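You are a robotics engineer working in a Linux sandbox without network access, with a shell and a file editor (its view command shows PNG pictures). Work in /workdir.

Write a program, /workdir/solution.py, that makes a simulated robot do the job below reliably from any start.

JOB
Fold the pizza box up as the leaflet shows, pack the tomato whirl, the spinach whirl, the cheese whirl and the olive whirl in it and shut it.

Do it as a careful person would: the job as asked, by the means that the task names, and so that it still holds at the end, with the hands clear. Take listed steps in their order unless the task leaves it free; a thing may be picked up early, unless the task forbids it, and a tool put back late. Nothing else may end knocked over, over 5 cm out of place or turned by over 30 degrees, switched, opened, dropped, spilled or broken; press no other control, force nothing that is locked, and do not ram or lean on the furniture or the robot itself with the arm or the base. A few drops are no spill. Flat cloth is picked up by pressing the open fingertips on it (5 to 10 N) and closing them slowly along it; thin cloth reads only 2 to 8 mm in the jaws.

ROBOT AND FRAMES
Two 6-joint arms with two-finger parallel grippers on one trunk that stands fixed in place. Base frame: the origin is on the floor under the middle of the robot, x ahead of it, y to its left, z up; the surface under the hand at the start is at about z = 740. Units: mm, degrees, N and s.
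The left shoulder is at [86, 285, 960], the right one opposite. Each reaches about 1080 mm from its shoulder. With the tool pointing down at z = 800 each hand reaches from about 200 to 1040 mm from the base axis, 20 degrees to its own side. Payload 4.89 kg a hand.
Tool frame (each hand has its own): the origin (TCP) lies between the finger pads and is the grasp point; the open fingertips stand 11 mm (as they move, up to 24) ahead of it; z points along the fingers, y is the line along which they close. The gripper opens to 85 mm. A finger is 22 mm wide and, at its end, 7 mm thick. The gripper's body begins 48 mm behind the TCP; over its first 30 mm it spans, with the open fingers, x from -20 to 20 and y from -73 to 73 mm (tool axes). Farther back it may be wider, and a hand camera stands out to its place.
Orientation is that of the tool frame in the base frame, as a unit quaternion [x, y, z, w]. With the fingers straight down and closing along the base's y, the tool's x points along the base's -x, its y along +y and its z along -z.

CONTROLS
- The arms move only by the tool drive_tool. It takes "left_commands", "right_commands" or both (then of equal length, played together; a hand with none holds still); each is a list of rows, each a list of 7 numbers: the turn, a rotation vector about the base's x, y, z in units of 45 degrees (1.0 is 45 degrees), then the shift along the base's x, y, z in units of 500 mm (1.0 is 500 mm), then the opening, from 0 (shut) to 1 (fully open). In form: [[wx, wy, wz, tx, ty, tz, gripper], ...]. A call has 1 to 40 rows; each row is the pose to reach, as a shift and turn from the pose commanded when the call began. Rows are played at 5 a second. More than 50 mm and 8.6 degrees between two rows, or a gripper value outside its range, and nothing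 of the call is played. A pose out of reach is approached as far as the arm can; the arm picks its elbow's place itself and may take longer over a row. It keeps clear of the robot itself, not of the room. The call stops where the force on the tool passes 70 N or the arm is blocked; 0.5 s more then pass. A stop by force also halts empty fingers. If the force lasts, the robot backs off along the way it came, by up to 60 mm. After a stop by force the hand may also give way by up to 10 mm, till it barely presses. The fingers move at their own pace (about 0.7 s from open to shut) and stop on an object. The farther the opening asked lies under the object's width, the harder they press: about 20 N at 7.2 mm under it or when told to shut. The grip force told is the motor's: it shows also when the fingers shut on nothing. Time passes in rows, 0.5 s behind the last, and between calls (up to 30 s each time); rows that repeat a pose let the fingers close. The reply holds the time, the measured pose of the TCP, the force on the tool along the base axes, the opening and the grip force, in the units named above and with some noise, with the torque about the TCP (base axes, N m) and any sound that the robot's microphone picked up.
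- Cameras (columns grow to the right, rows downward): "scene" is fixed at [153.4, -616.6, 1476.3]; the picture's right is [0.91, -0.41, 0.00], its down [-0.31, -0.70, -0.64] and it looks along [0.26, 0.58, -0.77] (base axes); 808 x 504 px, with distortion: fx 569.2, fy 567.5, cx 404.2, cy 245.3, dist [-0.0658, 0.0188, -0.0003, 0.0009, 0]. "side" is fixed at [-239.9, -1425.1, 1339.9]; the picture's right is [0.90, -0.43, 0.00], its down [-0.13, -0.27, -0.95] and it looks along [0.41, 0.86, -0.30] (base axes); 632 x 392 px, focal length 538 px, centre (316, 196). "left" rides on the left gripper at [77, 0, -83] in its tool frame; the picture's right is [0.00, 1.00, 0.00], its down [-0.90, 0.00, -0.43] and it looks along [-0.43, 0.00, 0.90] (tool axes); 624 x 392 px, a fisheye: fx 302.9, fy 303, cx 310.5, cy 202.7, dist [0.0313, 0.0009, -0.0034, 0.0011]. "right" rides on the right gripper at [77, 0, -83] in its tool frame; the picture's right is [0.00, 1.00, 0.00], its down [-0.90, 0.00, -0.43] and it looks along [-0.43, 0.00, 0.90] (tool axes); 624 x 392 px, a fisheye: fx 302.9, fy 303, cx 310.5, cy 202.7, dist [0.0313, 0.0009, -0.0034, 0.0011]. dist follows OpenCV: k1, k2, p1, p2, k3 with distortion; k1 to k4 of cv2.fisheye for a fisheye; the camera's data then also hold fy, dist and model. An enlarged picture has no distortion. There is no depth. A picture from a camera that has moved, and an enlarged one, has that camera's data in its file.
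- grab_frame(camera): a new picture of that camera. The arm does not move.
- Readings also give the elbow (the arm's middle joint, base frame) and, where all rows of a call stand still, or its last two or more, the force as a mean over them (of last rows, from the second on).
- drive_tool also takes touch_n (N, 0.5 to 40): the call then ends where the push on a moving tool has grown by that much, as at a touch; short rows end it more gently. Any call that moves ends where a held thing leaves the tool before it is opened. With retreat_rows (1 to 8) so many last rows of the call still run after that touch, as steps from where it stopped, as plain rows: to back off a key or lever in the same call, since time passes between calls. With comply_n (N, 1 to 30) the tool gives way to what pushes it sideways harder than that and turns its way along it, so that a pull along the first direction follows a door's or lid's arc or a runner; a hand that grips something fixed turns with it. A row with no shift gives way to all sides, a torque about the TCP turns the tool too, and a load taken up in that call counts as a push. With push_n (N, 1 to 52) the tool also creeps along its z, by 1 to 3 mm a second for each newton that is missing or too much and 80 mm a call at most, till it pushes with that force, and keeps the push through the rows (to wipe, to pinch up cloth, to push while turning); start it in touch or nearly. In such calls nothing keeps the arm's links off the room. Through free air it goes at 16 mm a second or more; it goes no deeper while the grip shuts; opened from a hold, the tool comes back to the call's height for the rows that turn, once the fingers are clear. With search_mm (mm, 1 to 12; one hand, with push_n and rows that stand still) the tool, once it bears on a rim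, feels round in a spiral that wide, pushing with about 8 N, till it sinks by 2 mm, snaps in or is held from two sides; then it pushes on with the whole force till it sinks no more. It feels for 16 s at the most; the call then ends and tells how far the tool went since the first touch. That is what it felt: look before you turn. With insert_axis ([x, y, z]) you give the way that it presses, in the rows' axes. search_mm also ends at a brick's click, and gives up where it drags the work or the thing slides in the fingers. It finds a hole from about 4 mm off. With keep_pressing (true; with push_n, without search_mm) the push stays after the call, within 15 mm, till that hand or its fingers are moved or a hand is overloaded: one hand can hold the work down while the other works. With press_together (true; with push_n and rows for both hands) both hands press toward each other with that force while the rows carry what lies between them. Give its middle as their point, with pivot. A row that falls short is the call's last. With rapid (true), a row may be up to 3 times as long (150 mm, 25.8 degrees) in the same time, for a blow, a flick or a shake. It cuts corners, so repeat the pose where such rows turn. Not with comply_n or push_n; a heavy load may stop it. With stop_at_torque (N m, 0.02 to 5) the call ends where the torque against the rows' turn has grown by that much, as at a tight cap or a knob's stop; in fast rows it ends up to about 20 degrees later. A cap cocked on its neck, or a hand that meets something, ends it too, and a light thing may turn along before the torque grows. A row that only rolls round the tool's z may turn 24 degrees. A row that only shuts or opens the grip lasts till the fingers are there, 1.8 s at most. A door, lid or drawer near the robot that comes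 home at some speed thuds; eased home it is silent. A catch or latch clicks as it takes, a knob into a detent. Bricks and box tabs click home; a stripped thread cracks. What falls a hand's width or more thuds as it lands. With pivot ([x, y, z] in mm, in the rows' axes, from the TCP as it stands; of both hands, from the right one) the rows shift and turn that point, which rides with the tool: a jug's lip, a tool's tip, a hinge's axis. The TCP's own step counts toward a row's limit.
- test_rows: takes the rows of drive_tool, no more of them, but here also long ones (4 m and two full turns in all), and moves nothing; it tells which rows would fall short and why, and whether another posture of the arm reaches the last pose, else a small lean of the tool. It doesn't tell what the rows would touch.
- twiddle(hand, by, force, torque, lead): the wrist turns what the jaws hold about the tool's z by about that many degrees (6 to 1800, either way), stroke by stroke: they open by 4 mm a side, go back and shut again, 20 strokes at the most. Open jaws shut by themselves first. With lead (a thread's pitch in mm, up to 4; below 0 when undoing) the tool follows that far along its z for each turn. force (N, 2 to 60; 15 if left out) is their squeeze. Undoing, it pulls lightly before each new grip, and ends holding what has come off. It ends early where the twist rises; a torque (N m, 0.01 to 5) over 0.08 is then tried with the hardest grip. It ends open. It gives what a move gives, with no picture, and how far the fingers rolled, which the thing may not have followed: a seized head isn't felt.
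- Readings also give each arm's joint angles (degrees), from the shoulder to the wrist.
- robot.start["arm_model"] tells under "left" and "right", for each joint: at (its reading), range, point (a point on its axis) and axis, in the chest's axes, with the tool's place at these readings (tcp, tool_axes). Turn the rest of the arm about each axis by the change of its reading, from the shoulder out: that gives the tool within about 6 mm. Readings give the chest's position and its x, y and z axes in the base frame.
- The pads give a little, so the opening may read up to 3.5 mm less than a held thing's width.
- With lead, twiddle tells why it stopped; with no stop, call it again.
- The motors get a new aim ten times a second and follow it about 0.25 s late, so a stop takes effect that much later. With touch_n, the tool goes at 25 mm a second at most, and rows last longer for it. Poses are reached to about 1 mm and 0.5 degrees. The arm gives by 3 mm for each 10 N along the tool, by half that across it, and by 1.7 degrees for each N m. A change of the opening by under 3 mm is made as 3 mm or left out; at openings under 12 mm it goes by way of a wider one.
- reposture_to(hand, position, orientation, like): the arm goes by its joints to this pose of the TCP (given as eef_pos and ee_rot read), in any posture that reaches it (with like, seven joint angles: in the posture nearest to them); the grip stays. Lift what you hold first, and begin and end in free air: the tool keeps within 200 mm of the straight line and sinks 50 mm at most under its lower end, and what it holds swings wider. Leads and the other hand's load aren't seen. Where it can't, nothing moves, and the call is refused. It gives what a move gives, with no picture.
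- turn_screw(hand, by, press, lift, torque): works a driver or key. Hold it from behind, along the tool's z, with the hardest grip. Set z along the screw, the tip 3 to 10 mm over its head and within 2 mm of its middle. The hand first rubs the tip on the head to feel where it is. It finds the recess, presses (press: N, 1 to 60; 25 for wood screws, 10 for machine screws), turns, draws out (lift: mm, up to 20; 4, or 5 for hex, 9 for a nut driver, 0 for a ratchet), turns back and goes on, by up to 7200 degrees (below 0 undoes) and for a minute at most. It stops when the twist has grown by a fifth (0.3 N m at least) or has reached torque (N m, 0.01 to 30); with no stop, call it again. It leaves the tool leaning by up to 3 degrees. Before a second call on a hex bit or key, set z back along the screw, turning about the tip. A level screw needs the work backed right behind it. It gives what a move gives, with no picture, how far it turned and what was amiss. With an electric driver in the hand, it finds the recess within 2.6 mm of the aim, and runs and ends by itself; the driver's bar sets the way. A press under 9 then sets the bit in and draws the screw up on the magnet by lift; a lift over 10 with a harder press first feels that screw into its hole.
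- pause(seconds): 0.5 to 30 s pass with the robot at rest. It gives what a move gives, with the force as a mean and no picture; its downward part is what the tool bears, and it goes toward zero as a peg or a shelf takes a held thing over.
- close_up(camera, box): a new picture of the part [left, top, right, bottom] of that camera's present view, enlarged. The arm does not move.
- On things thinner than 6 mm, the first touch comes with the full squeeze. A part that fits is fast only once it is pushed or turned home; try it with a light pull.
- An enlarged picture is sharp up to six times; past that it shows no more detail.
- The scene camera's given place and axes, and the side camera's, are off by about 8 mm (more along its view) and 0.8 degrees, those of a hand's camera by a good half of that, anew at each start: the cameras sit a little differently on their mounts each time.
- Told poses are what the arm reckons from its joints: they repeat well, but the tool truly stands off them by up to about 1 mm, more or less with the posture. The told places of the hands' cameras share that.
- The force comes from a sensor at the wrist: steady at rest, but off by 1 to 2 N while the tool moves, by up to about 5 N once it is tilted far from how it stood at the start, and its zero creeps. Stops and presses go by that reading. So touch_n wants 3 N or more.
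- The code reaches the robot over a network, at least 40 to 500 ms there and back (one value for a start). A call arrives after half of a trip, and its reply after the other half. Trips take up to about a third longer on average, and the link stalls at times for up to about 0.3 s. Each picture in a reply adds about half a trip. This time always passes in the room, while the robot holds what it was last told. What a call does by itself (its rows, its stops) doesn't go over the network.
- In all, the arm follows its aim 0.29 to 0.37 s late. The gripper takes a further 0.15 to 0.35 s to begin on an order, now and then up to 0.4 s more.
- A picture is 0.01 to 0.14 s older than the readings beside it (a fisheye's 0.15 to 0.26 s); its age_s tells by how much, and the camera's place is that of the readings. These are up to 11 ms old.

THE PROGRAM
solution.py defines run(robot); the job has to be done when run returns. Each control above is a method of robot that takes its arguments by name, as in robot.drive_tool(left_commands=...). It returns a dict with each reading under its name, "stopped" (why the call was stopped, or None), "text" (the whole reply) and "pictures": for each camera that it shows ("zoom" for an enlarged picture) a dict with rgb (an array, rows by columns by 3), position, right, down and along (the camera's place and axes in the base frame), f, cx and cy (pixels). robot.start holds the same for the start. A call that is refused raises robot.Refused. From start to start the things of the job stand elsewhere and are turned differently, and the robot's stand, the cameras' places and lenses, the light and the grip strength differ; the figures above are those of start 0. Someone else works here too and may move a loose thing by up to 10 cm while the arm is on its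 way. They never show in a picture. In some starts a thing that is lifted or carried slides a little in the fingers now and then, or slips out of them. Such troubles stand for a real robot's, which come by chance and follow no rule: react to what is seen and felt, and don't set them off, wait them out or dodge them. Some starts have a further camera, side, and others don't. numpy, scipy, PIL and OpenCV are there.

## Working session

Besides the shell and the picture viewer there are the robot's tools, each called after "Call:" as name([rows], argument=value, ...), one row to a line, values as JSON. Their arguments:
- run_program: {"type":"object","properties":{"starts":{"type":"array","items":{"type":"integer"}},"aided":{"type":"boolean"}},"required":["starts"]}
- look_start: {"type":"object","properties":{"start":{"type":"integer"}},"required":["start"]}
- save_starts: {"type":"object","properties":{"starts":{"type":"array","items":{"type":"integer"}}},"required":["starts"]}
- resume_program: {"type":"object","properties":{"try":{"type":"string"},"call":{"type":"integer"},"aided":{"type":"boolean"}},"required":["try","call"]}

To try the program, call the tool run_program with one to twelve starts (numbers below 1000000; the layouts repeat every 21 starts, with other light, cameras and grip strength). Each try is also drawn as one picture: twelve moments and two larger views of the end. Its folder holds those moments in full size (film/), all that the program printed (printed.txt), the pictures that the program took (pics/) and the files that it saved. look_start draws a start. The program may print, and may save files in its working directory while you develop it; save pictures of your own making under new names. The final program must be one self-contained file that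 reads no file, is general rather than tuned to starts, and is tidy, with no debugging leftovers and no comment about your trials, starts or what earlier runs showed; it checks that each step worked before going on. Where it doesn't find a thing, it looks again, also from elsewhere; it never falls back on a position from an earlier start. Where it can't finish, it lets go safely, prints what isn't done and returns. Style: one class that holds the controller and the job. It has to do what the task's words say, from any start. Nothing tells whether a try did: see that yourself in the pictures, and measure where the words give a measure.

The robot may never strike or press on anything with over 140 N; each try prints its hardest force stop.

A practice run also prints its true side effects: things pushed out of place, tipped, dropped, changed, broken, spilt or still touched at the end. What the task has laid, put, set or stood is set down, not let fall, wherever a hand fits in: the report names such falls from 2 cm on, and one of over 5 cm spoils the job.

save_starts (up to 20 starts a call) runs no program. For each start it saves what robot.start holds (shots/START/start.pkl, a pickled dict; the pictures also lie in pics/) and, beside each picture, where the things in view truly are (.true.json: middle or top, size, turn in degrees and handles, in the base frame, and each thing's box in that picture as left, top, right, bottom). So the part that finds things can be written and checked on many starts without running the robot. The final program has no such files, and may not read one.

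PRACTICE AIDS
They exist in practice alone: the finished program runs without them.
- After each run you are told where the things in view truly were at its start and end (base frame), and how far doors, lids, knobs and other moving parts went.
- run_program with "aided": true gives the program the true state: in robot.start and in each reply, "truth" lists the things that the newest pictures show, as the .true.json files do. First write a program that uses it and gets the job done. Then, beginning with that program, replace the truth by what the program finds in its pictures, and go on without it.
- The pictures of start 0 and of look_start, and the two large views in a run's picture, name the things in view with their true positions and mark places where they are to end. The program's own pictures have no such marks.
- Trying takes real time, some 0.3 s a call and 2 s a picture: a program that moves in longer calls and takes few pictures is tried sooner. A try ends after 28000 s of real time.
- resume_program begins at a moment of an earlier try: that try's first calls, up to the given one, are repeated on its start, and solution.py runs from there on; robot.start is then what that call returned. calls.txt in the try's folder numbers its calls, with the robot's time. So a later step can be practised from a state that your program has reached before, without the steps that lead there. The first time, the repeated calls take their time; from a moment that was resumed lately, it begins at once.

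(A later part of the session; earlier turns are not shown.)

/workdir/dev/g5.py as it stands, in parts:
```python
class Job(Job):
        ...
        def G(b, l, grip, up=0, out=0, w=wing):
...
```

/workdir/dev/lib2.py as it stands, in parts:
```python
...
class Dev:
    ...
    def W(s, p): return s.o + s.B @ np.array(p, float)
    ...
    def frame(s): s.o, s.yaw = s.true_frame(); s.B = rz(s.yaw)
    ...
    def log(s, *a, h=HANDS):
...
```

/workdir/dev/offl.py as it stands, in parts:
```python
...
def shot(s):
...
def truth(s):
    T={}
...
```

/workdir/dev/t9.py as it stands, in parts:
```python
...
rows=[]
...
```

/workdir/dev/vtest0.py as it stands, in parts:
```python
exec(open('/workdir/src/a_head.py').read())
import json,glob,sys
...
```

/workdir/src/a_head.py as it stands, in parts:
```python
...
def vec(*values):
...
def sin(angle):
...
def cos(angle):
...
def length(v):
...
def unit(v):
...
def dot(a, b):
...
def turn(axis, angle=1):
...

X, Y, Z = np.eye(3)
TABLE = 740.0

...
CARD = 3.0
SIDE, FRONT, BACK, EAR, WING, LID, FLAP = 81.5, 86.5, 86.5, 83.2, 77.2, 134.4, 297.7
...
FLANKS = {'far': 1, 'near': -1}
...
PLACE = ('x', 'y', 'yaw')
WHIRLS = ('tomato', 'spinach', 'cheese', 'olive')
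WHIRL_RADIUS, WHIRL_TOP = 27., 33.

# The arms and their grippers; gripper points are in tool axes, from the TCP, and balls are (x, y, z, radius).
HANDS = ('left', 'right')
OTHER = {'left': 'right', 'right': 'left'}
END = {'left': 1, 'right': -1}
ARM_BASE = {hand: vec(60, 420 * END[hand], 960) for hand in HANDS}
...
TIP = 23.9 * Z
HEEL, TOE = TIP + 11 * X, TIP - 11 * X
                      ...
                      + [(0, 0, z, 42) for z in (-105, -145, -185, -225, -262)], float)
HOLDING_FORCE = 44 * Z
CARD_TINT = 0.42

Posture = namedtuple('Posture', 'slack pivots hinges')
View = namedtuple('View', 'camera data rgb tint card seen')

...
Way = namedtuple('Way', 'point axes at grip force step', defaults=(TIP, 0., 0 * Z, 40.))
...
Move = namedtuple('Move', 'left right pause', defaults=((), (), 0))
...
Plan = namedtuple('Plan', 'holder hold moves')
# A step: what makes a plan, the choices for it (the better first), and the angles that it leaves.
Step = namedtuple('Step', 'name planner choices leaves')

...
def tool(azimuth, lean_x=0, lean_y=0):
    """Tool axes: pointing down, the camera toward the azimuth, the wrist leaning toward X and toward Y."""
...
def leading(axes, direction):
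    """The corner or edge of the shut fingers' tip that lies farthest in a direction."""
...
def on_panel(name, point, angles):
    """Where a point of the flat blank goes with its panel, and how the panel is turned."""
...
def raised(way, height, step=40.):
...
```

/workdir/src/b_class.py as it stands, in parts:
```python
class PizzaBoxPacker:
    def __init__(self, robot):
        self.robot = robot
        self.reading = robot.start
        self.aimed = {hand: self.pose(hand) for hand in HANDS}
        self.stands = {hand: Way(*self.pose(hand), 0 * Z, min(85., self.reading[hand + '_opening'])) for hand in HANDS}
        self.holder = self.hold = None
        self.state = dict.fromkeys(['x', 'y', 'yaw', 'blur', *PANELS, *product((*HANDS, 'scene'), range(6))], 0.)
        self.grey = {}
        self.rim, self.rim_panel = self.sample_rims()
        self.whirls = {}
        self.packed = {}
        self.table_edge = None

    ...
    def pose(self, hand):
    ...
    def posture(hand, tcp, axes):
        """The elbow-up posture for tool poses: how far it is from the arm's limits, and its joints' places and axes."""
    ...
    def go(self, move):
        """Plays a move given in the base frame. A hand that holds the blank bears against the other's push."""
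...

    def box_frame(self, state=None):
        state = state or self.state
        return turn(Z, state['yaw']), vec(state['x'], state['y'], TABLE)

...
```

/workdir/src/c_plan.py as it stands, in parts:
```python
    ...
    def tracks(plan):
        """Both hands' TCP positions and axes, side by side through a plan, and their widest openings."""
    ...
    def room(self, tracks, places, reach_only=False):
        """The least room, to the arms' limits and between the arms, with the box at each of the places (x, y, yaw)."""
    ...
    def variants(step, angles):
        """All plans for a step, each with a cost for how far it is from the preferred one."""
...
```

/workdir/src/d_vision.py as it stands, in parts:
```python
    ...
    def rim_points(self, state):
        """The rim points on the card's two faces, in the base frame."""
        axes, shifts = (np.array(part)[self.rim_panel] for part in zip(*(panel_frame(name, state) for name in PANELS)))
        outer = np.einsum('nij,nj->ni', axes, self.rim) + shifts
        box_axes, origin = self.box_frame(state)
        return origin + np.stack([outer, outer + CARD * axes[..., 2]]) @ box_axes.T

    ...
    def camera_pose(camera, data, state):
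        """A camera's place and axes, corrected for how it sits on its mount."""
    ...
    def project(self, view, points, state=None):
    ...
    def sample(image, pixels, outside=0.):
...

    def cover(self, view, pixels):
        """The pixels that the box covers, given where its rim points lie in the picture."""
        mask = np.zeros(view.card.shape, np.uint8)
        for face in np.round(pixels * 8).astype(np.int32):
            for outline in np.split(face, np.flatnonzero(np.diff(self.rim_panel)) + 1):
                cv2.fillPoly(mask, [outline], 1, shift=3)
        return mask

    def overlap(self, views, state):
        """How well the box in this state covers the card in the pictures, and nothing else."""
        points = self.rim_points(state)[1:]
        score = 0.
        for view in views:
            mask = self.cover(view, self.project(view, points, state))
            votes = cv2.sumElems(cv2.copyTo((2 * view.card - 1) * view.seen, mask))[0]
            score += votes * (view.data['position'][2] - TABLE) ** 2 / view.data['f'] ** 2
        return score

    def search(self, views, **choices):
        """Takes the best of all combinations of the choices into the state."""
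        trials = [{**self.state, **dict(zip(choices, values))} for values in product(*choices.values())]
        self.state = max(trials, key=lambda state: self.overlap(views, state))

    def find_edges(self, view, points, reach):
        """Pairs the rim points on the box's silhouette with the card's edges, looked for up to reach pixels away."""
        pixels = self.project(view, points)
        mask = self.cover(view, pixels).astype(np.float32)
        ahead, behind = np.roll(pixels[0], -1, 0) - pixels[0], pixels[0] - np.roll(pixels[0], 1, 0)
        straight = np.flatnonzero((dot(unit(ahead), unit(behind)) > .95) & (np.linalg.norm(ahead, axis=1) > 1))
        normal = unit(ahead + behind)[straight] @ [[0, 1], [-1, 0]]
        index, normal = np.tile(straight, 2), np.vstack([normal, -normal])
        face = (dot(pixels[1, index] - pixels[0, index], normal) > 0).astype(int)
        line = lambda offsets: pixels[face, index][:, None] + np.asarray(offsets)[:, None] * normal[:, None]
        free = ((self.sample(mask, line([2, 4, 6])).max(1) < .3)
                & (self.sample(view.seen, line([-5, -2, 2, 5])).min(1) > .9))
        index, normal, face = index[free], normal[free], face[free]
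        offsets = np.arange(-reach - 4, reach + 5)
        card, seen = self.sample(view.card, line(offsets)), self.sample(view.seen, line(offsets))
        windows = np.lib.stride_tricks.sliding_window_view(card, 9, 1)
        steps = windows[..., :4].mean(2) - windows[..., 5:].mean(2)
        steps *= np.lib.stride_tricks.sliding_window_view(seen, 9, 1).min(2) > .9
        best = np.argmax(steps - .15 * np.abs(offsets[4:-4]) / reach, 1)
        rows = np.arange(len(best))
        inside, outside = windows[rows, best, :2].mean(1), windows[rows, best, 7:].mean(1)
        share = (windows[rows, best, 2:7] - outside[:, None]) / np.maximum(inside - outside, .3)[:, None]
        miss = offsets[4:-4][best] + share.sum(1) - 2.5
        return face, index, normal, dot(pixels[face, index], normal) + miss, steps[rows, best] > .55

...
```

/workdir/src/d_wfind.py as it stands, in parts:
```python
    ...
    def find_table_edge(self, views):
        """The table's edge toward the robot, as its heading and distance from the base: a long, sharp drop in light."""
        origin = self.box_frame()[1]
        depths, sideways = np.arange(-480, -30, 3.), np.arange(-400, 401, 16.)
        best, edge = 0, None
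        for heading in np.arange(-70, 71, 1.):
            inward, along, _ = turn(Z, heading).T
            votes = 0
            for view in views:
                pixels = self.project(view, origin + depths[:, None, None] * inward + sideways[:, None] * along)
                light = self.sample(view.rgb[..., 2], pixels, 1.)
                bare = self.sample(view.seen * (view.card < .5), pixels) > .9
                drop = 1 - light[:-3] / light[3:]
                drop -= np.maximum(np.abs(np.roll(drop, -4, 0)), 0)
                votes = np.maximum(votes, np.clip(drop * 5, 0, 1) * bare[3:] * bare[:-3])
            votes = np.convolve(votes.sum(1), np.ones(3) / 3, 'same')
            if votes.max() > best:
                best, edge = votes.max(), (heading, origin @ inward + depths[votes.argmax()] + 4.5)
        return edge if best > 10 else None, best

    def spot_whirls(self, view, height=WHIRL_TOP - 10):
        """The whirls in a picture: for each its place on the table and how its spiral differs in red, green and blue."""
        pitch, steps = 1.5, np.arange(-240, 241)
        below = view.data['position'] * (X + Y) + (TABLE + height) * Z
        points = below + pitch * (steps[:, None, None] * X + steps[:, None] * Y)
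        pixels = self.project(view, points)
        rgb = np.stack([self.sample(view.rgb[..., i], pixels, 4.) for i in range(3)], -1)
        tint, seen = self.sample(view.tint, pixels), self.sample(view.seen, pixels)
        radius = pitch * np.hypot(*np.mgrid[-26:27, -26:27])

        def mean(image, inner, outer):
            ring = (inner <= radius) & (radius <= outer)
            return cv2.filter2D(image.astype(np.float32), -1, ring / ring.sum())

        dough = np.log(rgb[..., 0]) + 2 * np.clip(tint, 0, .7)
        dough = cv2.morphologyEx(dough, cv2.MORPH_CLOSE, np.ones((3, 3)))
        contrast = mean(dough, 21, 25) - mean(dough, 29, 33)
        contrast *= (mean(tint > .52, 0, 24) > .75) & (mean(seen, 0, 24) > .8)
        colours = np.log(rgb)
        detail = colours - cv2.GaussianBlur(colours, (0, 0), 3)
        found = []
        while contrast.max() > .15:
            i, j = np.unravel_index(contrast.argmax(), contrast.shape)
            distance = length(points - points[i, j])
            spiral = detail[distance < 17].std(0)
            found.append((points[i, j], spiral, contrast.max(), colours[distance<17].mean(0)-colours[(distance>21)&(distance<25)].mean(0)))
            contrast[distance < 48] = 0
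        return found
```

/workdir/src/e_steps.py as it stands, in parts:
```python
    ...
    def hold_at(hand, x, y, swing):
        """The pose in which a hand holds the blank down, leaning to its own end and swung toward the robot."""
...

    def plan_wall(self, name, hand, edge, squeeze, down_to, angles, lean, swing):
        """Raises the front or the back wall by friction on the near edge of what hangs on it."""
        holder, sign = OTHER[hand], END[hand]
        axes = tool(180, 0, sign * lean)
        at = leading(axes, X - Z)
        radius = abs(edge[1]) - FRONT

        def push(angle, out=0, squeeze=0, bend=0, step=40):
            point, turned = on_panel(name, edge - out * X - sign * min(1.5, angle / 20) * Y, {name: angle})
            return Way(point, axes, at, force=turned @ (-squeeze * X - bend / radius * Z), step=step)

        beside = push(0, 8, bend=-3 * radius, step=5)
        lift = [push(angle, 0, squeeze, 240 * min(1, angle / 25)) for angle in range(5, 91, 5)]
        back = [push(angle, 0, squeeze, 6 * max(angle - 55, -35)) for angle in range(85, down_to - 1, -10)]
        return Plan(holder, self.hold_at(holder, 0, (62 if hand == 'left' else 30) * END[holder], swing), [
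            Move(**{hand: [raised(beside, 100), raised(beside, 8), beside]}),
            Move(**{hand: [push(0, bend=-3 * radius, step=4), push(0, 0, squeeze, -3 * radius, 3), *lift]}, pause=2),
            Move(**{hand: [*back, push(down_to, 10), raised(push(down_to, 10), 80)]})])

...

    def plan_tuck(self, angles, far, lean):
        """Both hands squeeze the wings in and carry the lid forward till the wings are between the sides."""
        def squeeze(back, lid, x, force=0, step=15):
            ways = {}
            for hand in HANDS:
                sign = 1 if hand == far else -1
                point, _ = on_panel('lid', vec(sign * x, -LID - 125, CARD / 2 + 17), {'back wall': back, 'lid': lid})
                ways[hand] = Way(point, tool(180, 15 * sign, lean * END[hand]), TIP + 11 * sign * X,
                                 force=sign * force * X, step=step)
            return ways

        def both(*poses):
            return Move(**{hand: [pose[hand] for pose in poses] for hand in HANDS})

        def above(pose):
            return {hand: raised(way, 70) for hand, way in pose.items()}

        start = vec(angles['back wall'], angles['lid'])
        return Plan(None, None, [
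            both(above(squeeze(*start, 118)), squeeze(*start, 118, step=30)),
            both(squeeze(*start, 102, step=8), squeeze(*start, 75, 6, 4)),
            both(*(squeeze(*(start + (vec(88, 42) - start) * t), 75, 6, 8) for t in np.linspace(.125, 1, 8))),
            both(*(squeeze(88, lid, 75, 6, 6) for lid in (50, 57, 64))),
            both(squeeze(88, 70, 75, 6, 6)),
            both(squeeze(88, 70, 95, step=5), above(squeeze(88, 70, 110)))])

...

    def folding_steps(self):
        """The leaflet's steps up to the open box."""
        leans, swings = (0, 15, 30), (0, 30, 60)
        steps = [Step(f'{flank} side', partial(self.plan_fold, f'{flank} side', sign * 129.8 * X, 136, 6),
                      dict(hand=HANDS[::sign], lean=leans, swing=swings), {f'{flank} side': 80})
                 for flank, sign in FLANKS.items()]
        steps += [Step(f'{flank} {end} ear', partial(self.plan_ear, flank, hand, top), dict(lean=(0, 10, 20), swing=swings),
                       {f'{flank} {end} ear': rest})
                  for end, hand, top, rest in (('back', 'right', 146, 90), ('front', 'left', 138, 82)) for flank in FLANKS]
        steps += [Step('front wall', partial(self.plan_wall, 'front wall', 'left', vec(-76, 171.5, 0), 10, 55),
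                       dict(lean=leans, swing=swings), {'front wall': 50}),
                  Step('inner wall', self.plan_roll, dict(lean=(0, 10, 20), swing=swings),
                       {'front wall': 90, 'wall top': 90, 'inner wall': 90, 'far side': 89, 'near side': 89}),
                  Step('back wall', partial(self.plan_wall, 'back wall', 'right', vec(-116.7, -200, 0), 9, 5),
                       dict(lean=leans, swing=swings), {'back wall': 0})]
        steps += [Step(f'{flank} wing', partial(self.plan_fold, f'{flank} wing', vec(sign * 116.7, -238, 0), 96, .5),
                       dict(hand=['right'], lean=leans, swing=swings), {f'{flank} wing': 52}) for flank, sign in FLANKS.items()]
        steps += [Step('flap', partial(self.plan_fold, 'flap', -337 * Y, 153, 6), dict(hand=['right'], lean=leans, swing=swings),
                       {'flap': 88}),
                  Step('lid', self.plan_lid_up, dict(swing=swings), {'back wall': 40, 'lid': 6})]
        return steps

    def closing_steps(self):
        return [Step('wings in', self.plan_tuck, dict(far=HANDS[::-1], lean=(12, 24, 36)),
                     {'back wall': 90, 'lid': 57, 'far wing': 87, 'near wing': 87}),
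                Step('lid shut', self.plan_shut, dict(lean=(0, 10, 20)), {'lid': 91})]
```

```bash
cd /workdir
cat > dev/t10.py <<'EOF'
exec(open('/workdir/dev/offl.py').read())
j,st=shot(5)
t=time.time()
angles=dict(FLAT); allv=[]
for step in j.folding_steps()+j.closing_steps():
    vs=[(j.tracks(p),c) for p,c in j.variants(step,angles)]
    names=list(product(*step.choices.values()))
    allv.append((step,vs,names)); angles={**angles,**step.leaves}
print(time.time()-t)
def show(places):
    places=np.array(places,float)
    print(' '*16,*['%-22s'%str(p.astype(int)) for p in places])
    for step,vs,names in allv:
        R=np.array([j.room(tr,places,True) for tr,c in vs]); G=np.array([j.room(tr,places) for tr,c in vs]); C=np.array([c for _,c in vs])
        b=(np.minimum(G,20)-2*C[:,None]).argmax(0)
        print('%-16s'%step.name,*['%-22s'%('%4.0f %4.0f %s'%(R[k,i],G[k,i],','.join(str(x)[:2] for x in names[k]))) for i,k in enumerate(b)])
if __name__=='__main__':
    show([(621,-59,-4),(380,-50,0),(480,-30,0),(580,-30,0),(670,0,0),(765,0,0),(765,-60,0)])
    show([(601,-276,-45),(601,-276,-30),(601,-276,-20),(560,-320,-30),(765,-60,-15),(765,0,-15),(765,0,15)])
EOF
python3 dev/t10.py
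```

```text
0.8555927276611328
                 [621 -59  -4]          [380 -50   0]          [480 -30   0]          [580 -30   0]          [670   0   0]          [765   0   0]          [765 -60   0]         
far side           46   33 le,0,0        149   33 le,0,0        181   33 le,0,0        101   33 le,0,0         41   33 le,0,0         11   11 le,30,0        29   29 ri,30,0     
near side         257   33 ri,0,0        168   33 ri,0,0        239   33 ri,0,0        282   33 ri,0,0        221   33 ri,0,0        143   33 ri,0,0        136   33 ri,0,0      
far back ear      197   79 0,0           215   79 0,0           267   79 0,0           214   79 0,0           120   79 0,0            32   32 0,0            51   51 0,0         
near back ear     257   79 0,0            80   79 0,0           170   79 0,0           253   79 0,0           249   79 0,0           160   79 0,0           136   79 0,0         
far front ear     128   83 0,0           149   83 0,0           249   83 0,0           188   83 0,0           120   83 0,0            32   32 0,0            50   50 10,0        
near front ear    255   83 0,0           149   83 0,0           215   83 0,0           263   83 0,0           249   83 0,0           160   83 0,0           138   83 0,0         
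front wall        265  109 0,0           129  109 0,0           186  109 0,0           263  109 0,0           249  109 0,0           160  109 0,0           174  109 0,0         
inner wall        115   -3 0,0            56   -3 0,0           156   -3 0,0           171   -3 0,0           110   -3 0,0            25   -3 0,0            -2   -3 0,0         
back wall         204  118 0,0            -9   -9 0,0            93   93 0,0           186  118 0,0           235  118 0,0           148  118 0,0           121  118 0,0         
far wing          122   46 ri,0,0        180   46 ri,0,0        231   46 ri,0,0        167   46 ri,0,0        122   46 ri,0,0         46   46 ri,0,0         30   30 ri,0,30     
near wing         122   46 ri,0,0        -32  -32 ri,0,0         79   46 ri,0,0        167   46 ri,0,0        122   46 ri,0,0         46   46 ri,0,0         30   28 ri,0,30     
flap              122   34 ri,0,0         71   34 ri,0,0        180   34 ri,0,0        167   34 ri,0,0        122   34 ri,0,0         46   34 ri,0,0         30   30 ri,0,30     
lid                73   53 0            -216 -216 0             -51  -51 0              54   54 0             158   50 0              99   47 0              78   56 0           
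wings in           74   71 ri,12         120   19 ri,24         176   64 ri,12          91   72 ri,12          31   31 ri,24         -28  -28 ri,36         -12  -12 ri,36       
lid shut          247   58 0             157   58 0             234   58 0             254   58 0             190   58 0             107   58 0             131   58 0           
                 [ 601 -276  -45]       [ 601 -276  -30]       [ 601 -276  -20]       [ 560 -320  -30]       [765 -60 -15]          [765   0 -15]          [765   0  15]         
far side           41   33 ri,0,0         79   33 ri,0,0        103   33 ri,0,0         76   33 ri,0,0         36   36 ri,15,0        56   51 ri,30,0        56   51 le,30,0     
near side          41   33 ri,0,0         79   33 ri,0,0        103   33 ri,0,0         76   33 ri,0,0        100   33 ri,0,0        124   33 ri,0,0        149   33 ri,0,0      
far back ear       41   41 0,0            79   79 0,0           103   79 0,0            76   76 0,0            90   79 0,0            72   72 0,0            41   41 10,0        
near back ear      41   41 0,0            79   79 0,0           103   79 0,0            76   76 0,0           100   79 0,0           124   79 0,0           155   79 0,0         
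far front ear       4    4 20,0           35   35 20,0           55   55 20,0           31   31 20,0           57   57 20,0           41   41 10,0           72   72 0,0         
near front ear     83   83 0,0           100   83 0,0           108   83 0,0            92   83 0,0           126   83 0,0           155   83 0,0           124   83 0,0         
front wall        113  109 0,0           137  109 0,0           144  109 0,0           128  109 0,0           162  109 0,0           190  109 0,0           124  109 0,0         
inner wall        -14  -14 10,0            1  -12 10,0           11  -12 10,0           -7  -12 10,0           27  -12 10,0            8   -3 0,0            47   -3 0,0         
back wall          41   41 0,0            71   71 0,0            89   89 0,0            27   27 0,0            94   94 0,0           120  102 0,0           172  118 0,0         
far wing           19   19 ri,0,0         25   25 ri,0,30         8    8 ri,0,60        12   12 ri,0,60        30   30 ri,0,0         67   46 ri,0,0        -16  -16 ri,0,0      
near wing          19   19 ri,0,0         25   25 ri,0,30         8    8 ri,0,60        12   11 ri,0,60        30   30 ri,0,0         67   46 ri,0,0         27   27 ri,0,0      
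flap               19   19 ri,0,0         25   25 ri,0,30         8    8 ri,0,60        12   12 ri,0,60        30   30 ri,0,0         67   34 ri,0,0         27   27 ri,0,0      
lid               -36  -36 0             -71  -71 0             -47  -47 0            -157 -157 0              32   30 0              54   25 0             144   77 0           
wings in          137   95 ri,12          85   61 ri,12          49   33 ri,12          90   33 ri,24          39   39 ri,36          24   24 ri,36         -86  -86 le,36       
lid shut           53   53 10             68   58 0             108   58 0              73   58 0              83   58 0              99   58 0              85   58 0           
```

```bash
cd /workdir; cat > dev/t11.py <<'EOF'
exec(open('/workdir/dev/offl.py').read())
for s in range(21):
    T=truth(s); W={n:np.array(T[n+' whirl']['centre'][:2]) for n in WHIRLS if n+' whirl' in T}
    print(s,[(tuple(int(x) for x in w),int(length(w-ARM_BASE['left'][:2])),int(length(w-ARM_BASE['right'][:2]))) for w in W.values()])
EOF
python3 dev/t11.py
```

```text
0 [((551, 178), 547, 773), ((583, 257), 547, 855), ((468, 212), 457, 752), ((500, 291), 458, 836)]
1 [((639, 231), 609, 871), ((643, 317), 592, 939), ((549, 236), 522, 818), ((553, 322), 502, 890)]
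2 [((816, 433), 756, 1139), ((742, 391), 682, 1059), ((861, 355), 803, 1114), ((786, 313), 733, 1031)]
3 [((718, 378), 659, 1034), ((742, 295), 693, 988), ((805, 403), 745, 1110), ((829, 321), 775, 1067)]
4 [((687, 440), 627, 1064), ((657, 360), 600, 982), ((772, 408), 712, 1092), ((741, 328), 687, 1011)]
5 [((577, 349), 521, 926), ((626, 279), 583, 899), ((651, 401), 591, 1011), ((700, 330), 646, 985)]
6 [((765, 239), 727, 965), ((750, 324), 696, 1014), ((676, 224), 646, 891), ((662, 308), 612, 944)]
7 [((935, -159), 1049, 913), ((915, -75), 987, 921), ((847, -180), 989, 822), ((827, -96), 924, 832)]
8 [((823, 564), 776, 1245), ((739, 548), 690, 1182), ((839, 475), 780, 1186), ((755, 460), 696, 1121)]
9 [((715, 273), 671, 953), ((785, 322), 731, 1037), ((663, 347), 607, 975), ((733, 396), 673, 1057)]
10 [((630, 301), 582, 919), ((608, 217), 584, 840), ((717, 278), 672, 958), ((695, 195), 673, 883)]
11 [((823, -160), 958, 806), ((904, -190), 1041, 874), ((854, -76), 936, 865), ((935, -105), 1020, 929)]
12 [((914, 277), 865, 1102), ((881, 356), 823, 1129), ((831, 242), 791, 1016), ((798, 322), 744, 1046)]
13 [((792, 393), 732, 1093), ((754, 470), 695, 1128), ((712, 353), 655, 1011), ((673, 430), 613, 1047)]
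14 [((730, 374), 671, 1038), ((654, 335), 600, 960), ((771, 293), 722, 1006), ((694, 255), 655, 926)]
15 [((840, 342), 783, 1090), ((767, 296), 717, 1006), ((888, 266), 842, 1075), ((815, 220), 781, 989)]
16 [((810, 313), 757, 1048), ((895, 325), 840, 1119), ((798, 402), 738, 1104), ((883, 414), 823, 1171)]
17 [((753, 244), 715, 959), ((667, 246), 631, 901), ((751, 154), 740, 898), ((665, 156), 660, 835)]
18 [((979, 296), 927, 1164), ((988, 382), 928, 1226), ((889, 306), 836, 1101), ((899, 392), 839, 1167)]
19 [((832, 294), 782, 1051), ((901, 346), 844, 1137), ((778, 366), 720, 1064), ((846, 418), 786, 1148)]
20 [((688, 401), 628, 1033), ((614, 356), 557, 953), ((735, 324), 681, 1004), ((662, 279), 618, 922)]
```

```bash
cd /workdir; cat > src/c_plan.py <<'EOF'

    # ---------------------------------------------------------------- reach and room

    @staticmethod
    def tracks(plan):
        """The TCP positions and axes of each hand in a plan, side by side, and its widest opening."""
        ways, done = {plan.holder: [plan.hold]} if plan.holder else {}, 0
        for move in plan.moves:
            count = max(len(move.left), len(move.right))
            for hand in HANDS:
                added = list(getattr(move, hand))
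                if added or hand in ways:
                    earlier = ways.get(hand) or added[:1]
                    ways[hand] = padded(padded(earlier, done) + added, done + count)
            done += count
        return {hand: (np.array([way.point - way.axes @ way.at for way in track]), np.array([way.axes for way in track]),
                       max(way.grip for way in track)) for hand, track in ways.items()}

    @staticmethod
    def placed(tracks, places):
        """Tracks in the base frame, with the box at each of the places (x, y, yaw)."""
        frames = Rotation.from_euler('z', places[:, 2:], degrees=True).as_matrix()[:, None]
        origins = np.column_stack([places[:, :2], np.full(len(places), TABLE)])[:, None]
        return {hand: (origins + (frames @ tcp[..., None])[..., 0], frames @ axes, opening)
                for hand, (tcp, axes, opening) in tracks.items()}

    @staticmethod
    def gap(centres, radii, other_centres, other_radii):
        """The least gap between two sets of balls, for each pose."""
        squares = (dot(centres, centres)[..., :, None] + dot(other_centres, other_centres)[..., None, :]
                   - 2 * centres @ np.swapaxes(other_centres, -1, -2))
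        return (np.sqrt(np.abs(squares)) - radii[:, None] - other_radii).min((-1, -2))

    def stretch(self, tracks):
        """For each pose, a cost for coming near an arm's limits."""
        return sum(shortfall(self.posture(hand, tcp, axes).slack, 30) for hand, (tcp, axes, _) in tracks.items())

    def crowding(self, tracks, points=None):
        """For each pose, a cost for the arms coming near each other or the points."""
        balls = [self.balls(hand, *track) for hand, track in tracks.items()]
        cost = 3 * shortfall(self.gap(*balls[0], *balls[1]), 20) if len(balls) == 2 else 0
        return cost if points is None else cost + sum(3 * shortfall(self.gap(*arm, points, 0), 20) for arm in balls)

    def variants(self, step, angles):
        """Every way of choosing for a step: the choices, their cost for not being the preferred ones, and the tracks."""
        for picks in product(*map(enumerate, step.choices.values())):
            ranks, values = zip(*picks)
            choices = dict(zip(step.choices, values))
            yield choices, 2 * sum(ranks), self.tracks(step.planner(angles, **choices))

    def choose(self, step, places=None):
        """The choices with which a step has the most reach and room."""
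        def cost(variant):
            tracks = self.placed(variant[2], np.array([self.place()]) if places is None else places)
            return variant[1] + self.stretch(tracks).max() + np.max(self.crowding(tracks))

        return min(self.variants(step, self.state), key=cost)[0]

    def travel(self, **goals):
        """Takes hands to their goals in the base frame, together or in turn, at the height that leaves the most room."""
        def over(way, height):
            return raised(way, max(0, TABLE + height - way.point[2]))

        def cost(route):
            poses, total = {hand: [(*self.aimed[hand], self.stands[hand].grip)] for hand in HANDS}, 0
            for move in route:
                rows = self.rows(move)
                count = max(map(len, rows.values()))
                poses = {hand: rows.get(hand) or poses[hand][-1:] * count for hand in HANDS}
                tracks = {hand: [np.array(part) for part in zip(*poses[hand])] for hand in HANDS}
                tracks = {hand: (tcp, axes, grips.max()) for hand, (tcp, axes, grips) in tracks.items()}
                total += count + self.crowding(tracks).sum()
                moving = {hand: tracks[hand] for hand in rows}
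                total += self.stretch(moving).sum() + sum(self.crowding({hand: moving[hand]}, box).sum() for hand in moving)
            return total

        box = self.rim_points(self.state)[1, ::2]
        orders = [[goals]] + ([[[hand], [OTHER[hand]]] for hand in HANDS] if len(goals) == 2 else [])
        routes = [[Move(**{hand: [over(self.stands[hand], height), over(goals[hand], height), goals[hand]] for hand in group})
                   for group in order] for height in (90, 150, 220, 290) for order in orders]
        for move in min(routes, key=cost):
            self.go(move)

    def lookout(self, hand, target, height, swivel=0):
        """A pose from which a hand's camera sees a place on the table, leaning back as far as its reach asks."""
        home = unit((ARM_BASE[hand] - target) * (X + Y))
        for lean in (0, 10, 20, 30):
            axes = turn(np.cross(Z, home), lean) @ tool(np.degrees(np.arctan2(home[1], home[0])) + swivel)
            tip = target + height / cos(lean) * -axes[:, 2] + 20 * axes[:, 0]
            if self.posture(hand, tip - axes @ TIP, axes).slack > 25:
                break
        return Way(tip, axes)

    def box_lookout(self, hand, hold=None, above=90, swivel=0):
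        """The lookout over a hand's own end of the box, clear of the other hand's hold."""
        axes, origin = self.box_frame()
        rim = (self.rim_points(self.state)[1] - origin) @ axes
        along = max(70 if hand == 'left' else 170, END[hand] * hold.point[1] + 140 if hold else 0)
        top = max(50, rim[END[hand] * rim[:, 1] > along - 150, 2].max())
        return self.lookout(hand, origin + END[hand] * along * axes[:, 1], top + above, swivel)
EOF
python3 - <<'EOF'
p='/workdir/src/a_head.py'; s=open(p).read()
s=s.replace('''X, Y, Z = np.eye(3)
''','''def padded(items, count):
    return items + items[-1:] * (count - len(items))


def shortfall(room, wanted):
    return np.maximum(0, wanted - room) ** 2 / wanted


X, Y, Z = np.eye(3)
''')
s=s.replace('''WHIRLS = ('tomato', 'spinach', 'cheese', 'olive')
WHIRL_RADIUS, WHIRL_TOP = 27., 33.
''','''
# The whirls, in packing order: how strongly each one's spiral shows in red, green and blue, and its place in the box.
SPIRALS = {'tomato': vec(.29, .61, .73), 'spinach': vec(.59, .43, .68), 'cheese': vec(.3, .38, .87), 'olive': vec(.55, .58, .6)}
SPOTS = dict(zip(SPIRALS, (vec(33, -35, 0), vec(-33, -35, 0), vec(33, 31, 0), vec(-33, 31, 0))))
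''')
s=s.replace('''# A step: what makes a plan, the choices for it (the better first), and the angles that it leaves.
Step = namedtuple('Step', 'name planner choices leaves')''','''# A step: what makes its plan, the choices for that (the better first), the angles that it leaves and those that must hold.
Step = namedtuple('Step', 'name planner choices leaves limits', defaults=({}, {}))''')
s=s.replace('''HOLDING_FORCE = 44 * Z
''','''PARKED = {hand: vec(420, 330 * END[hand], TABLE + 270) for hand in HANDS}
HOLDING_FORCE = 44 * Z
''')
s=s.replace("'camera data rgb tint card seen'","'camera data rgb tint card seen'")
open(p,'w').write(s)

p='/workdir/src/b_class.py'; s=open(p).read()
a=s.index("    def box_frame(")
s=s[:a]+'''    def place(self):
        return vec(*(self.state[name] for name in PLACE))

    def box_frame(self, place=None):
        x, y, yaw = self.place() if place is None else place
        return turn(Z, yaw), vec(x, y, TABLE)

    def in_base(self, way, place=None):
        axes, origin = self.box_frame(place)
        return way._replace(point=origin + axes @ way.point, axes=axes @ way.axes, force=axes @ way.force)

    def play(self, move):
        """Plays a move given in the box frame."""
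        self.go(move._replace(**{hand: list(map(self.in_base, getattr(move, hand))) for hand in HANDS}))
'''
s=s.replace("        self.packed = {}\n","")
open(p,'w').write(s)

p='/workdir/src/d_vision.py'; s=open(p).read()
s=s.replace("box_axes, origin = self.box_frame(state)","box_axes, origin = self.box_frame([state[name] for name in PLACE])")
a=s.index("    def cover("); b=s.index("    def find_edges(")
s=s[:a]+'''    def cover(self, view, pixels):
        """The pixels that the box covers, given where its rim points lie in the picture."""
        mask = np.zeros(view.card.shape, np.uint8)
        for face in np.round(pixels * 8).astype(np.int32):
            for outline in np.split(face, np.flatnonzero(np.diff(self.rim_panel)) + 1):
                cv2.fillPoly(mask, [outline], 1, shift=3)
        return mask

    def search(self, views, **choices):
        """Takes into the state that combination of the choices with which the box best covers the card in the pictures."""
        votes = [(2 * view.card - 1) * view.seen * ((view.data['position'][2] - TABLE) / view.data['f']) ** 2 for view in views]

        def merit(state):
            points = self.rim_points(state)[1:]
            covered = sum(cv2.sumElems(cv2.copyTo(vote, self.cover(view, self.project(view, points, state))))[0]
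                          for view, vote in zip(views, votes))
            return covered - 4 * sum(abs(state[name] - self.state[name]) for name in choices)

        self.state = max(({**self.state, **dict(zip(choices, values))} for values in product(*choices.values())), key=merit)

'''+s[b:]
open(p,'w').write(s)

p='/workdir/src/d_wfind.py'; s=open(p).read()
a=s.index("    def spot_whirls(")
s=s[:a]+'''    def find_whirls(self, view, height=20):
        """The whirls in a picture, by name: round, more orange than what lies about them, with a spiral of their colour."""
        pitch, steps = 1.5, np.arange(-240, 241)
        below = self.camera_pose(view.camera, view.data, self.state)[0] * (X + Y) + TABLE * Z
        points = below + pitch * (steps[:, None, None] * X + steps[:, None] * Y)
        pixels = self.project(view, points + height * Z)
        colours = np.log(np.stack([self.sample(view.rgb[..., i], pixels, 4.) for i in range(3)], -1))
        tint, seen = self.sample(view.tint, pixels), self.sample(view.seen, pixels)
        radius = pitch * np.hypot(*np.mgrid[-26:27, -26:27])

        def mean(image, inner, outer):
            ring = (inner <= radius) & (radius <= outer)
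            return cv2.filter2D(image.astype(np.float32), -1, ring / ring.sum())

        dough = cv2.morphologyEx(colours[..., 0] + 2 * np.clip(tint, 0, .7), cv2.MORPH_CLOSE, np.ones((3, 3)))
        contrast = (mean(dough, 21, 25) - mean(dough, 29, 33)) * (mean(tint > .52, 0, 24) > .75) * (mean(seen, 0, 24) > .8)
        detail = colours - cv2.GaussianBlur(colours, (0, 0), 3)
        found = {}
        while contrast.max() > .2:
            centre = points[np.unravel_index(contrast.argmax(), contrast.shape)]
            distance = length(points - centre)
            spiral = detail[distance < 17].std(0)
            name = max(SPIRALS, key=lambda kind: unit(SPIRALS[kind]) @ spiral)
            if length(spiral) > .12 and (contrast.max() > .55 or self.inside(centre)):
                found.setdefault(name, centre)
            contrast[distance < 48] = 0
        return found

    def inside(self, point):
        axes, origin = self.box_frame()
        return np.abs((point - origin) @ axes)[:2].max() < 62
'''
s=s.replace("return edge if best > 10 else None, best","return edge if best > 12 else None")
open(p,'w').write(s)

p='/workdir/src/e_steps.py'; s=open(p).read()
a=s.index("    def plan_wall("); b=s.index("    def plan_tuck(")
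s=s[:a]+'''    def plan_wall(self, name, hand, edge, squeeze, down_to, angles, flank, lean, swing):
        """Raises the front or the back wall by friction on a side edge of what hangs on it."""
        holder, end, outward = OTHER[hand], END[hand], FLANKS[flank] * X
        axes = tool(180, 0, end * lean)
        at = leading(axes, -outward - Z)
        radius = edge[1] - FRONT

        def push(angle, out=0, squeeze=0, lift=0, step=40):
            point, turned = on_panel(name, (edge[0] + out) * outward + (edge[1] - min(1.5, angle / 20)) * end * Y, {name: angle})
            return Way(point, axes, at, force=turned @ (squeeze * outward - lift * Z), step=step)

        beside = push(0, 8, lift=-3, step=5)
        up = [push(angle, 0, squeeze, 240 / radius * min(1, angle / 25)) for angle in range(5, 91, 5)]
        down = [push(angle, 0, squeeze, 6 / radius * max(angle - 55, -35)) for angle in range(85, down_to - 1, -10)]
        return Plan(holder, self.hold_at(holder, 0, (62 if hand == 'left' else 30) * END[holder], swing), [
            Move(**{hand: [raised(beside, 100), raised(beside, 8), beside]}),
            Move(**{hand: [push(0, lift=-3, step=4), push(0, 0, squeeze, -3, 3), *up]}, pause=2),
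            Move(**{hand: [*down, push(down_to, 10), raised(push(down_to, 10), 80)]})])

    def plan_roll(self, angles, flank, swing):
        """Bends the inner wall over the ears, then pinches it against the front wall till its tabs are in the slots."""
        side = FLANKS[flank]
        over, inside = tool(90, 11 * side), tool(-90, -13 * side, -22)
        toe = leading(over, -Y - side * X)

        def bend(y, z, force=0 * Z, step=40, at=toe):
            return Way(vec(39 * side, y, z), over, at, force=force, step=step)

        def tuck(angle, force):
            point, turned = on_panel('inner wall', vec(-43 * side, 174.4, 0), {'front wall': 90, 'wall top': 90, 'inner wall': angle})
            return Way(point, inside, TOE, force=-force * turned @ Z, step=6)

        def back_up(y, z, force=0 * Z, tilt=35, step=40):
            return Way(vec(-43 * side, y, z), tool(90, 0, tilt), force=force, step=step)

        def inner(y, z, force=0 * Z, step=40):
            return Way(vec(-43 * side, y, z), inside, TOE, force=force, step=step)

        hold = self.hold_at('right', 0, -62, swing)
        pinch = [(angle, np.interp(angle, (0, 40), (6, 12))) for angle in range(0, 91, 10)]
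        return Plan('right', hold, [
            Move(left=[bend(175, 120), bend(175, 55), *(bend(88 + 103 * cos(a), 103 * sin(a) - 10) for a in range(45, 91, 9))]),
            Move(left=[bend(76, 95, 3 * Y, 8), bend(58, 95, 3 * (Y + Z), 8), bend(46, 95, 3 * Y + 5 * Z, 6)]),
            Move(left=[bend(91.5 - 54.5 * sin(a), 49.2 + 54.5 * cos(a) + 1.5 * sin(a), 4 / sin(a) * Z, 6, toe + 9 * X)
                       for a in range(35, 86, 10)]),
            Move(right=[raised(hold, 68), inner(0, 90), inner(54, 80), inner(54, 61, 4 * Z, 6)]),
            Move(left=[bend(40, 72, at=TIP), bend(100, 78, at=TIP), back_up(100, 72), back_up(92, 58),
                       back_up(88.5, 54, 2 * Y + 3 * Z, step=4)]),
            Move(left=[back_up(88, np.interp(a, (0, 40, 70), (54, 53, 50)), vec(0, f * sin(a), 4 + 8 * sin(a))) for a, f in pinch],
                 right=[tuck(a, f) for a, f in pinch]),
            Move(left=[back_up(88, 50.5, vec(0, 9, force), tilt) for tilt, force in ((22, 18), (10, 25))], right=[tuck(90, 10)]),
            Move(left=[back_up(88, 50.5, 25 * Z, 10), back_up(88, 51, 35 * Z, 0)], right=[inner(50, 20, step=10), inner(20, 40)]),
            Move(left=[back_up(88, 70, tilt=0), back_up(120, 150, tilt=0)], right=[inner(20, 60), inner(-60, 150)])])

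    def plan_lid_up(self, angles, flank, swing):
        """Takes the lid by a wing, stands the back wall up and sets the lid's crease a little."""
        side, name = FLANKS[flank], flank + ' wing'

        def pinch(back, lid, wing=75, grip=0, out=0):
            point, _ = on_panel(name, vec(side * (WING + 22 + out), -LID - 70, CARD / 2), {'back wall': back, 'lid': lid, name: wing})
            tilt = back + lid
            axes = turn(X, -tilt) @ turn(Y, side * (90 - wing)) @ turn(X, tilt) @ tool(-90, 0, np.interp(tilt, (0, 90), (-15, 35)))
            return Way(point, axes, 14 * Z, grip, step=40 if out else 15)

        start, rest = (angles['back wall'], angles['lid'], 60), (42, 12, 60)
        hold = Way(vec(-25 * side, 50, 2.2), turn(Z, swing) @ tool(90, -10 * side, 25), HEEL, force=HOLDING_FORCE, step=8)
        return Plan('left', hold, [
            Move(right=[pinch(*start, 45, out) for out in (80, 25, 0)]),
            Move(right=[pinch(*start, grip) for grip in (20, 0, 0, 0, 0)]),
            Move(right=[pinch(back, 0) for back in np.linspace(start[0], 90, 9)], pause=5),
            Move(right=[pinch(88, 10), pinch(75, 22), pinch(60, 28), pinch(*rest[:2]), pinch(*rest)]),
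            Move(right=[*(pinch(*rest, grip) for grip in (20, 45, 45, 45)), pinch(*rest, 45, 45), pinch(*rest, 45, 80)])])

    def plan_whirl(self, source, spot, angles, hand, azimuth, lean, turned):
        """Takes a whirl between the fingers, softly, and sets it down in the box."""
        def at(place, azimuth, height, grip, step=40):
            return Way(place + height * Z, turn(Z, azimuth) @ tool(0, lean), 0 * Z, grip, step=step)

        pick, put = partial(at, source, azimuth), partial(at, spot, 180 - END[hand] * turned)
        return Plan(None, None, [Move(**{hand: ways}) for ways in (
            [pick(115, 68), pick(62, 68), pick(32, 68, 10)], [pick(32, 47)] * 6,
            [pick(44, 47, 6), pick(92, 47)], [put(92, 47, 30)], [put(45, 47), put(26, 47, 6)],
            [*[put(26, 60)] * 4, put(60, 60, 15), put(115, 60)])])

    def plan_drag(self, angles, left_swing, right_swing):
        """Both hands press on the blank, far apart, so that it slides with them."""
        presses = {'left': self.hold_at('left', -30, 110, left_swing), 'right': self.hold_at('right', -30, -250, right_swing)}
        return Plan(None, None, [Move(**{hand: [raised(way, 90), raised(way, 12), way._replace(point=way.point + .6 * Z, force=12 * Z, step=4)]
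                                         for hand, way in presses.items()})])

'''+s[b:]
a=s.index("    def folding_steps(")
s=s[:a]+'''    def folding_steps(self):
        """The leaflet's steps up to the open box."""
        leans, swings = (0, 15, 30), (0, 30, 60)
        steps = [Step(f'{flank} side', partial(self.plan_fold, f'{flank} side', sign * 129.8 * X, 136, 6),
                      dict(hand=HANDS[::sign], lean=leans, swing=swings), {f'{flank} side': 80}, {f'{flank} side': (70, 100)})
                 for flank, sign in FLANKS.items()]
        steps += [Step(f'{flank} {end} ear', partial(self.plan_ear, flank, hand, top), dict(lean=(0, 10, 20), swing=swings),
                       {f'{flank} {end} ear': rest}, {f'{flank} {end} ear': (60, 120)})
                  for end, hand, top, rest in (('back', 'right', 146, 90), ('front', 'left', 138, 82)) for flank in FLANKS]
        steps += [Step('front wall', partial(self.plan_wall, 'front wall', 'left', (76, 171.5), 10, 55),
                       dict(flank=['near', 'far'], lean=leans, swing=swings), {'front wall': 50}, {'front wall': (35, 95)}),
                  Step('inner wall', self.plan_roll, dict(flank=FLANKS, swing=swings),
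                       {'front wall': 90, 'wall top': 90, 'inner wall': 90, 'far side': 89, 'near side': 89}, {'front wall': (82, 98)}),
                  Step('back wall', partial(self.plan_wall, 'back wall', 'right', (116.7, 200), 9, 5),
                       dict(flank=['near', 'far'], lean=leans, swing=swings), {'back wall': 10})]
        steps += [Step(f'{flank} wing', partial(self.plan_fold, f'{flank} wing', vec(sign * 116.7, -238, 0), 96, .5),
                       dict(hand=['right'], lean=leans, swing=swings), {f'{flank} wing': 52}, {f'{flank} wing': (40, 70)})
                  for flank, sign in FLANKS.items()]
        steps += [Step('flap', partial(self.plan_fold, 'flap', -337 * Y, 153, 6), dict(hand=['right'], lean=leans, swing=swings),
                       {'flap': 88}, {'flap': (78, 105)}),
                  Step('lid', self.plan_lid_up, dict(flank=['near', 'far'], swing=swings), {'back wall': 40, 'lid': 6},
                       {'back wall': (28, 90)})]
        return steps

    def closing_steps(self):
        return [Step('wings in', self.plan_tuck, dict(far=HANDS[::-1], lean=(12, 24, 36)),
                     {'back wall': 90, 'lid': 57, 'far wing': 87, 'near wing': 87}, {'back wall': (80, 100), 'lid': (45, 80)}),
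                Step('lid shut', self.plan_shut, dict(lean=(0, 10, 20)), {'lid': 91}, {'lid': (86, 98)})]
'''
open(p,'w').write(s)
EOF
sed -i "s/for n in WHIRLS/for n in SPIRALS/" dev/t9.py dev/t11.py; grep -n "leading(over" src/e_steps.py; python3 - <<'EOF'
exec(open('/workdir/dev/offl.py').read())
R=tool(90,10); print(R, np.sign(R[0,1]), R@[-11,5.5*np.sign(R[0,1]),0])
print(tool(0,20), tool(-90,-12,-22)@TOE, tool(-90,-12,-22)@TIP)
EOF
```

```text
72:        toe = leading(over, -Y - side * X)
[[-0.   1.  -0.2]
 [ 1.   0.   0. ]
 [ 0.  -0.2 -1. ]] 1.0 [  5.4 -11.   -1. ]
[[ 0.9  0.  -0.3]
 [ 0.  -1.   0. ]
 [-0.3 -0.  -0.9]] [  3.8  19.2 -17.6] [  4.6   9.  -21.7]
```

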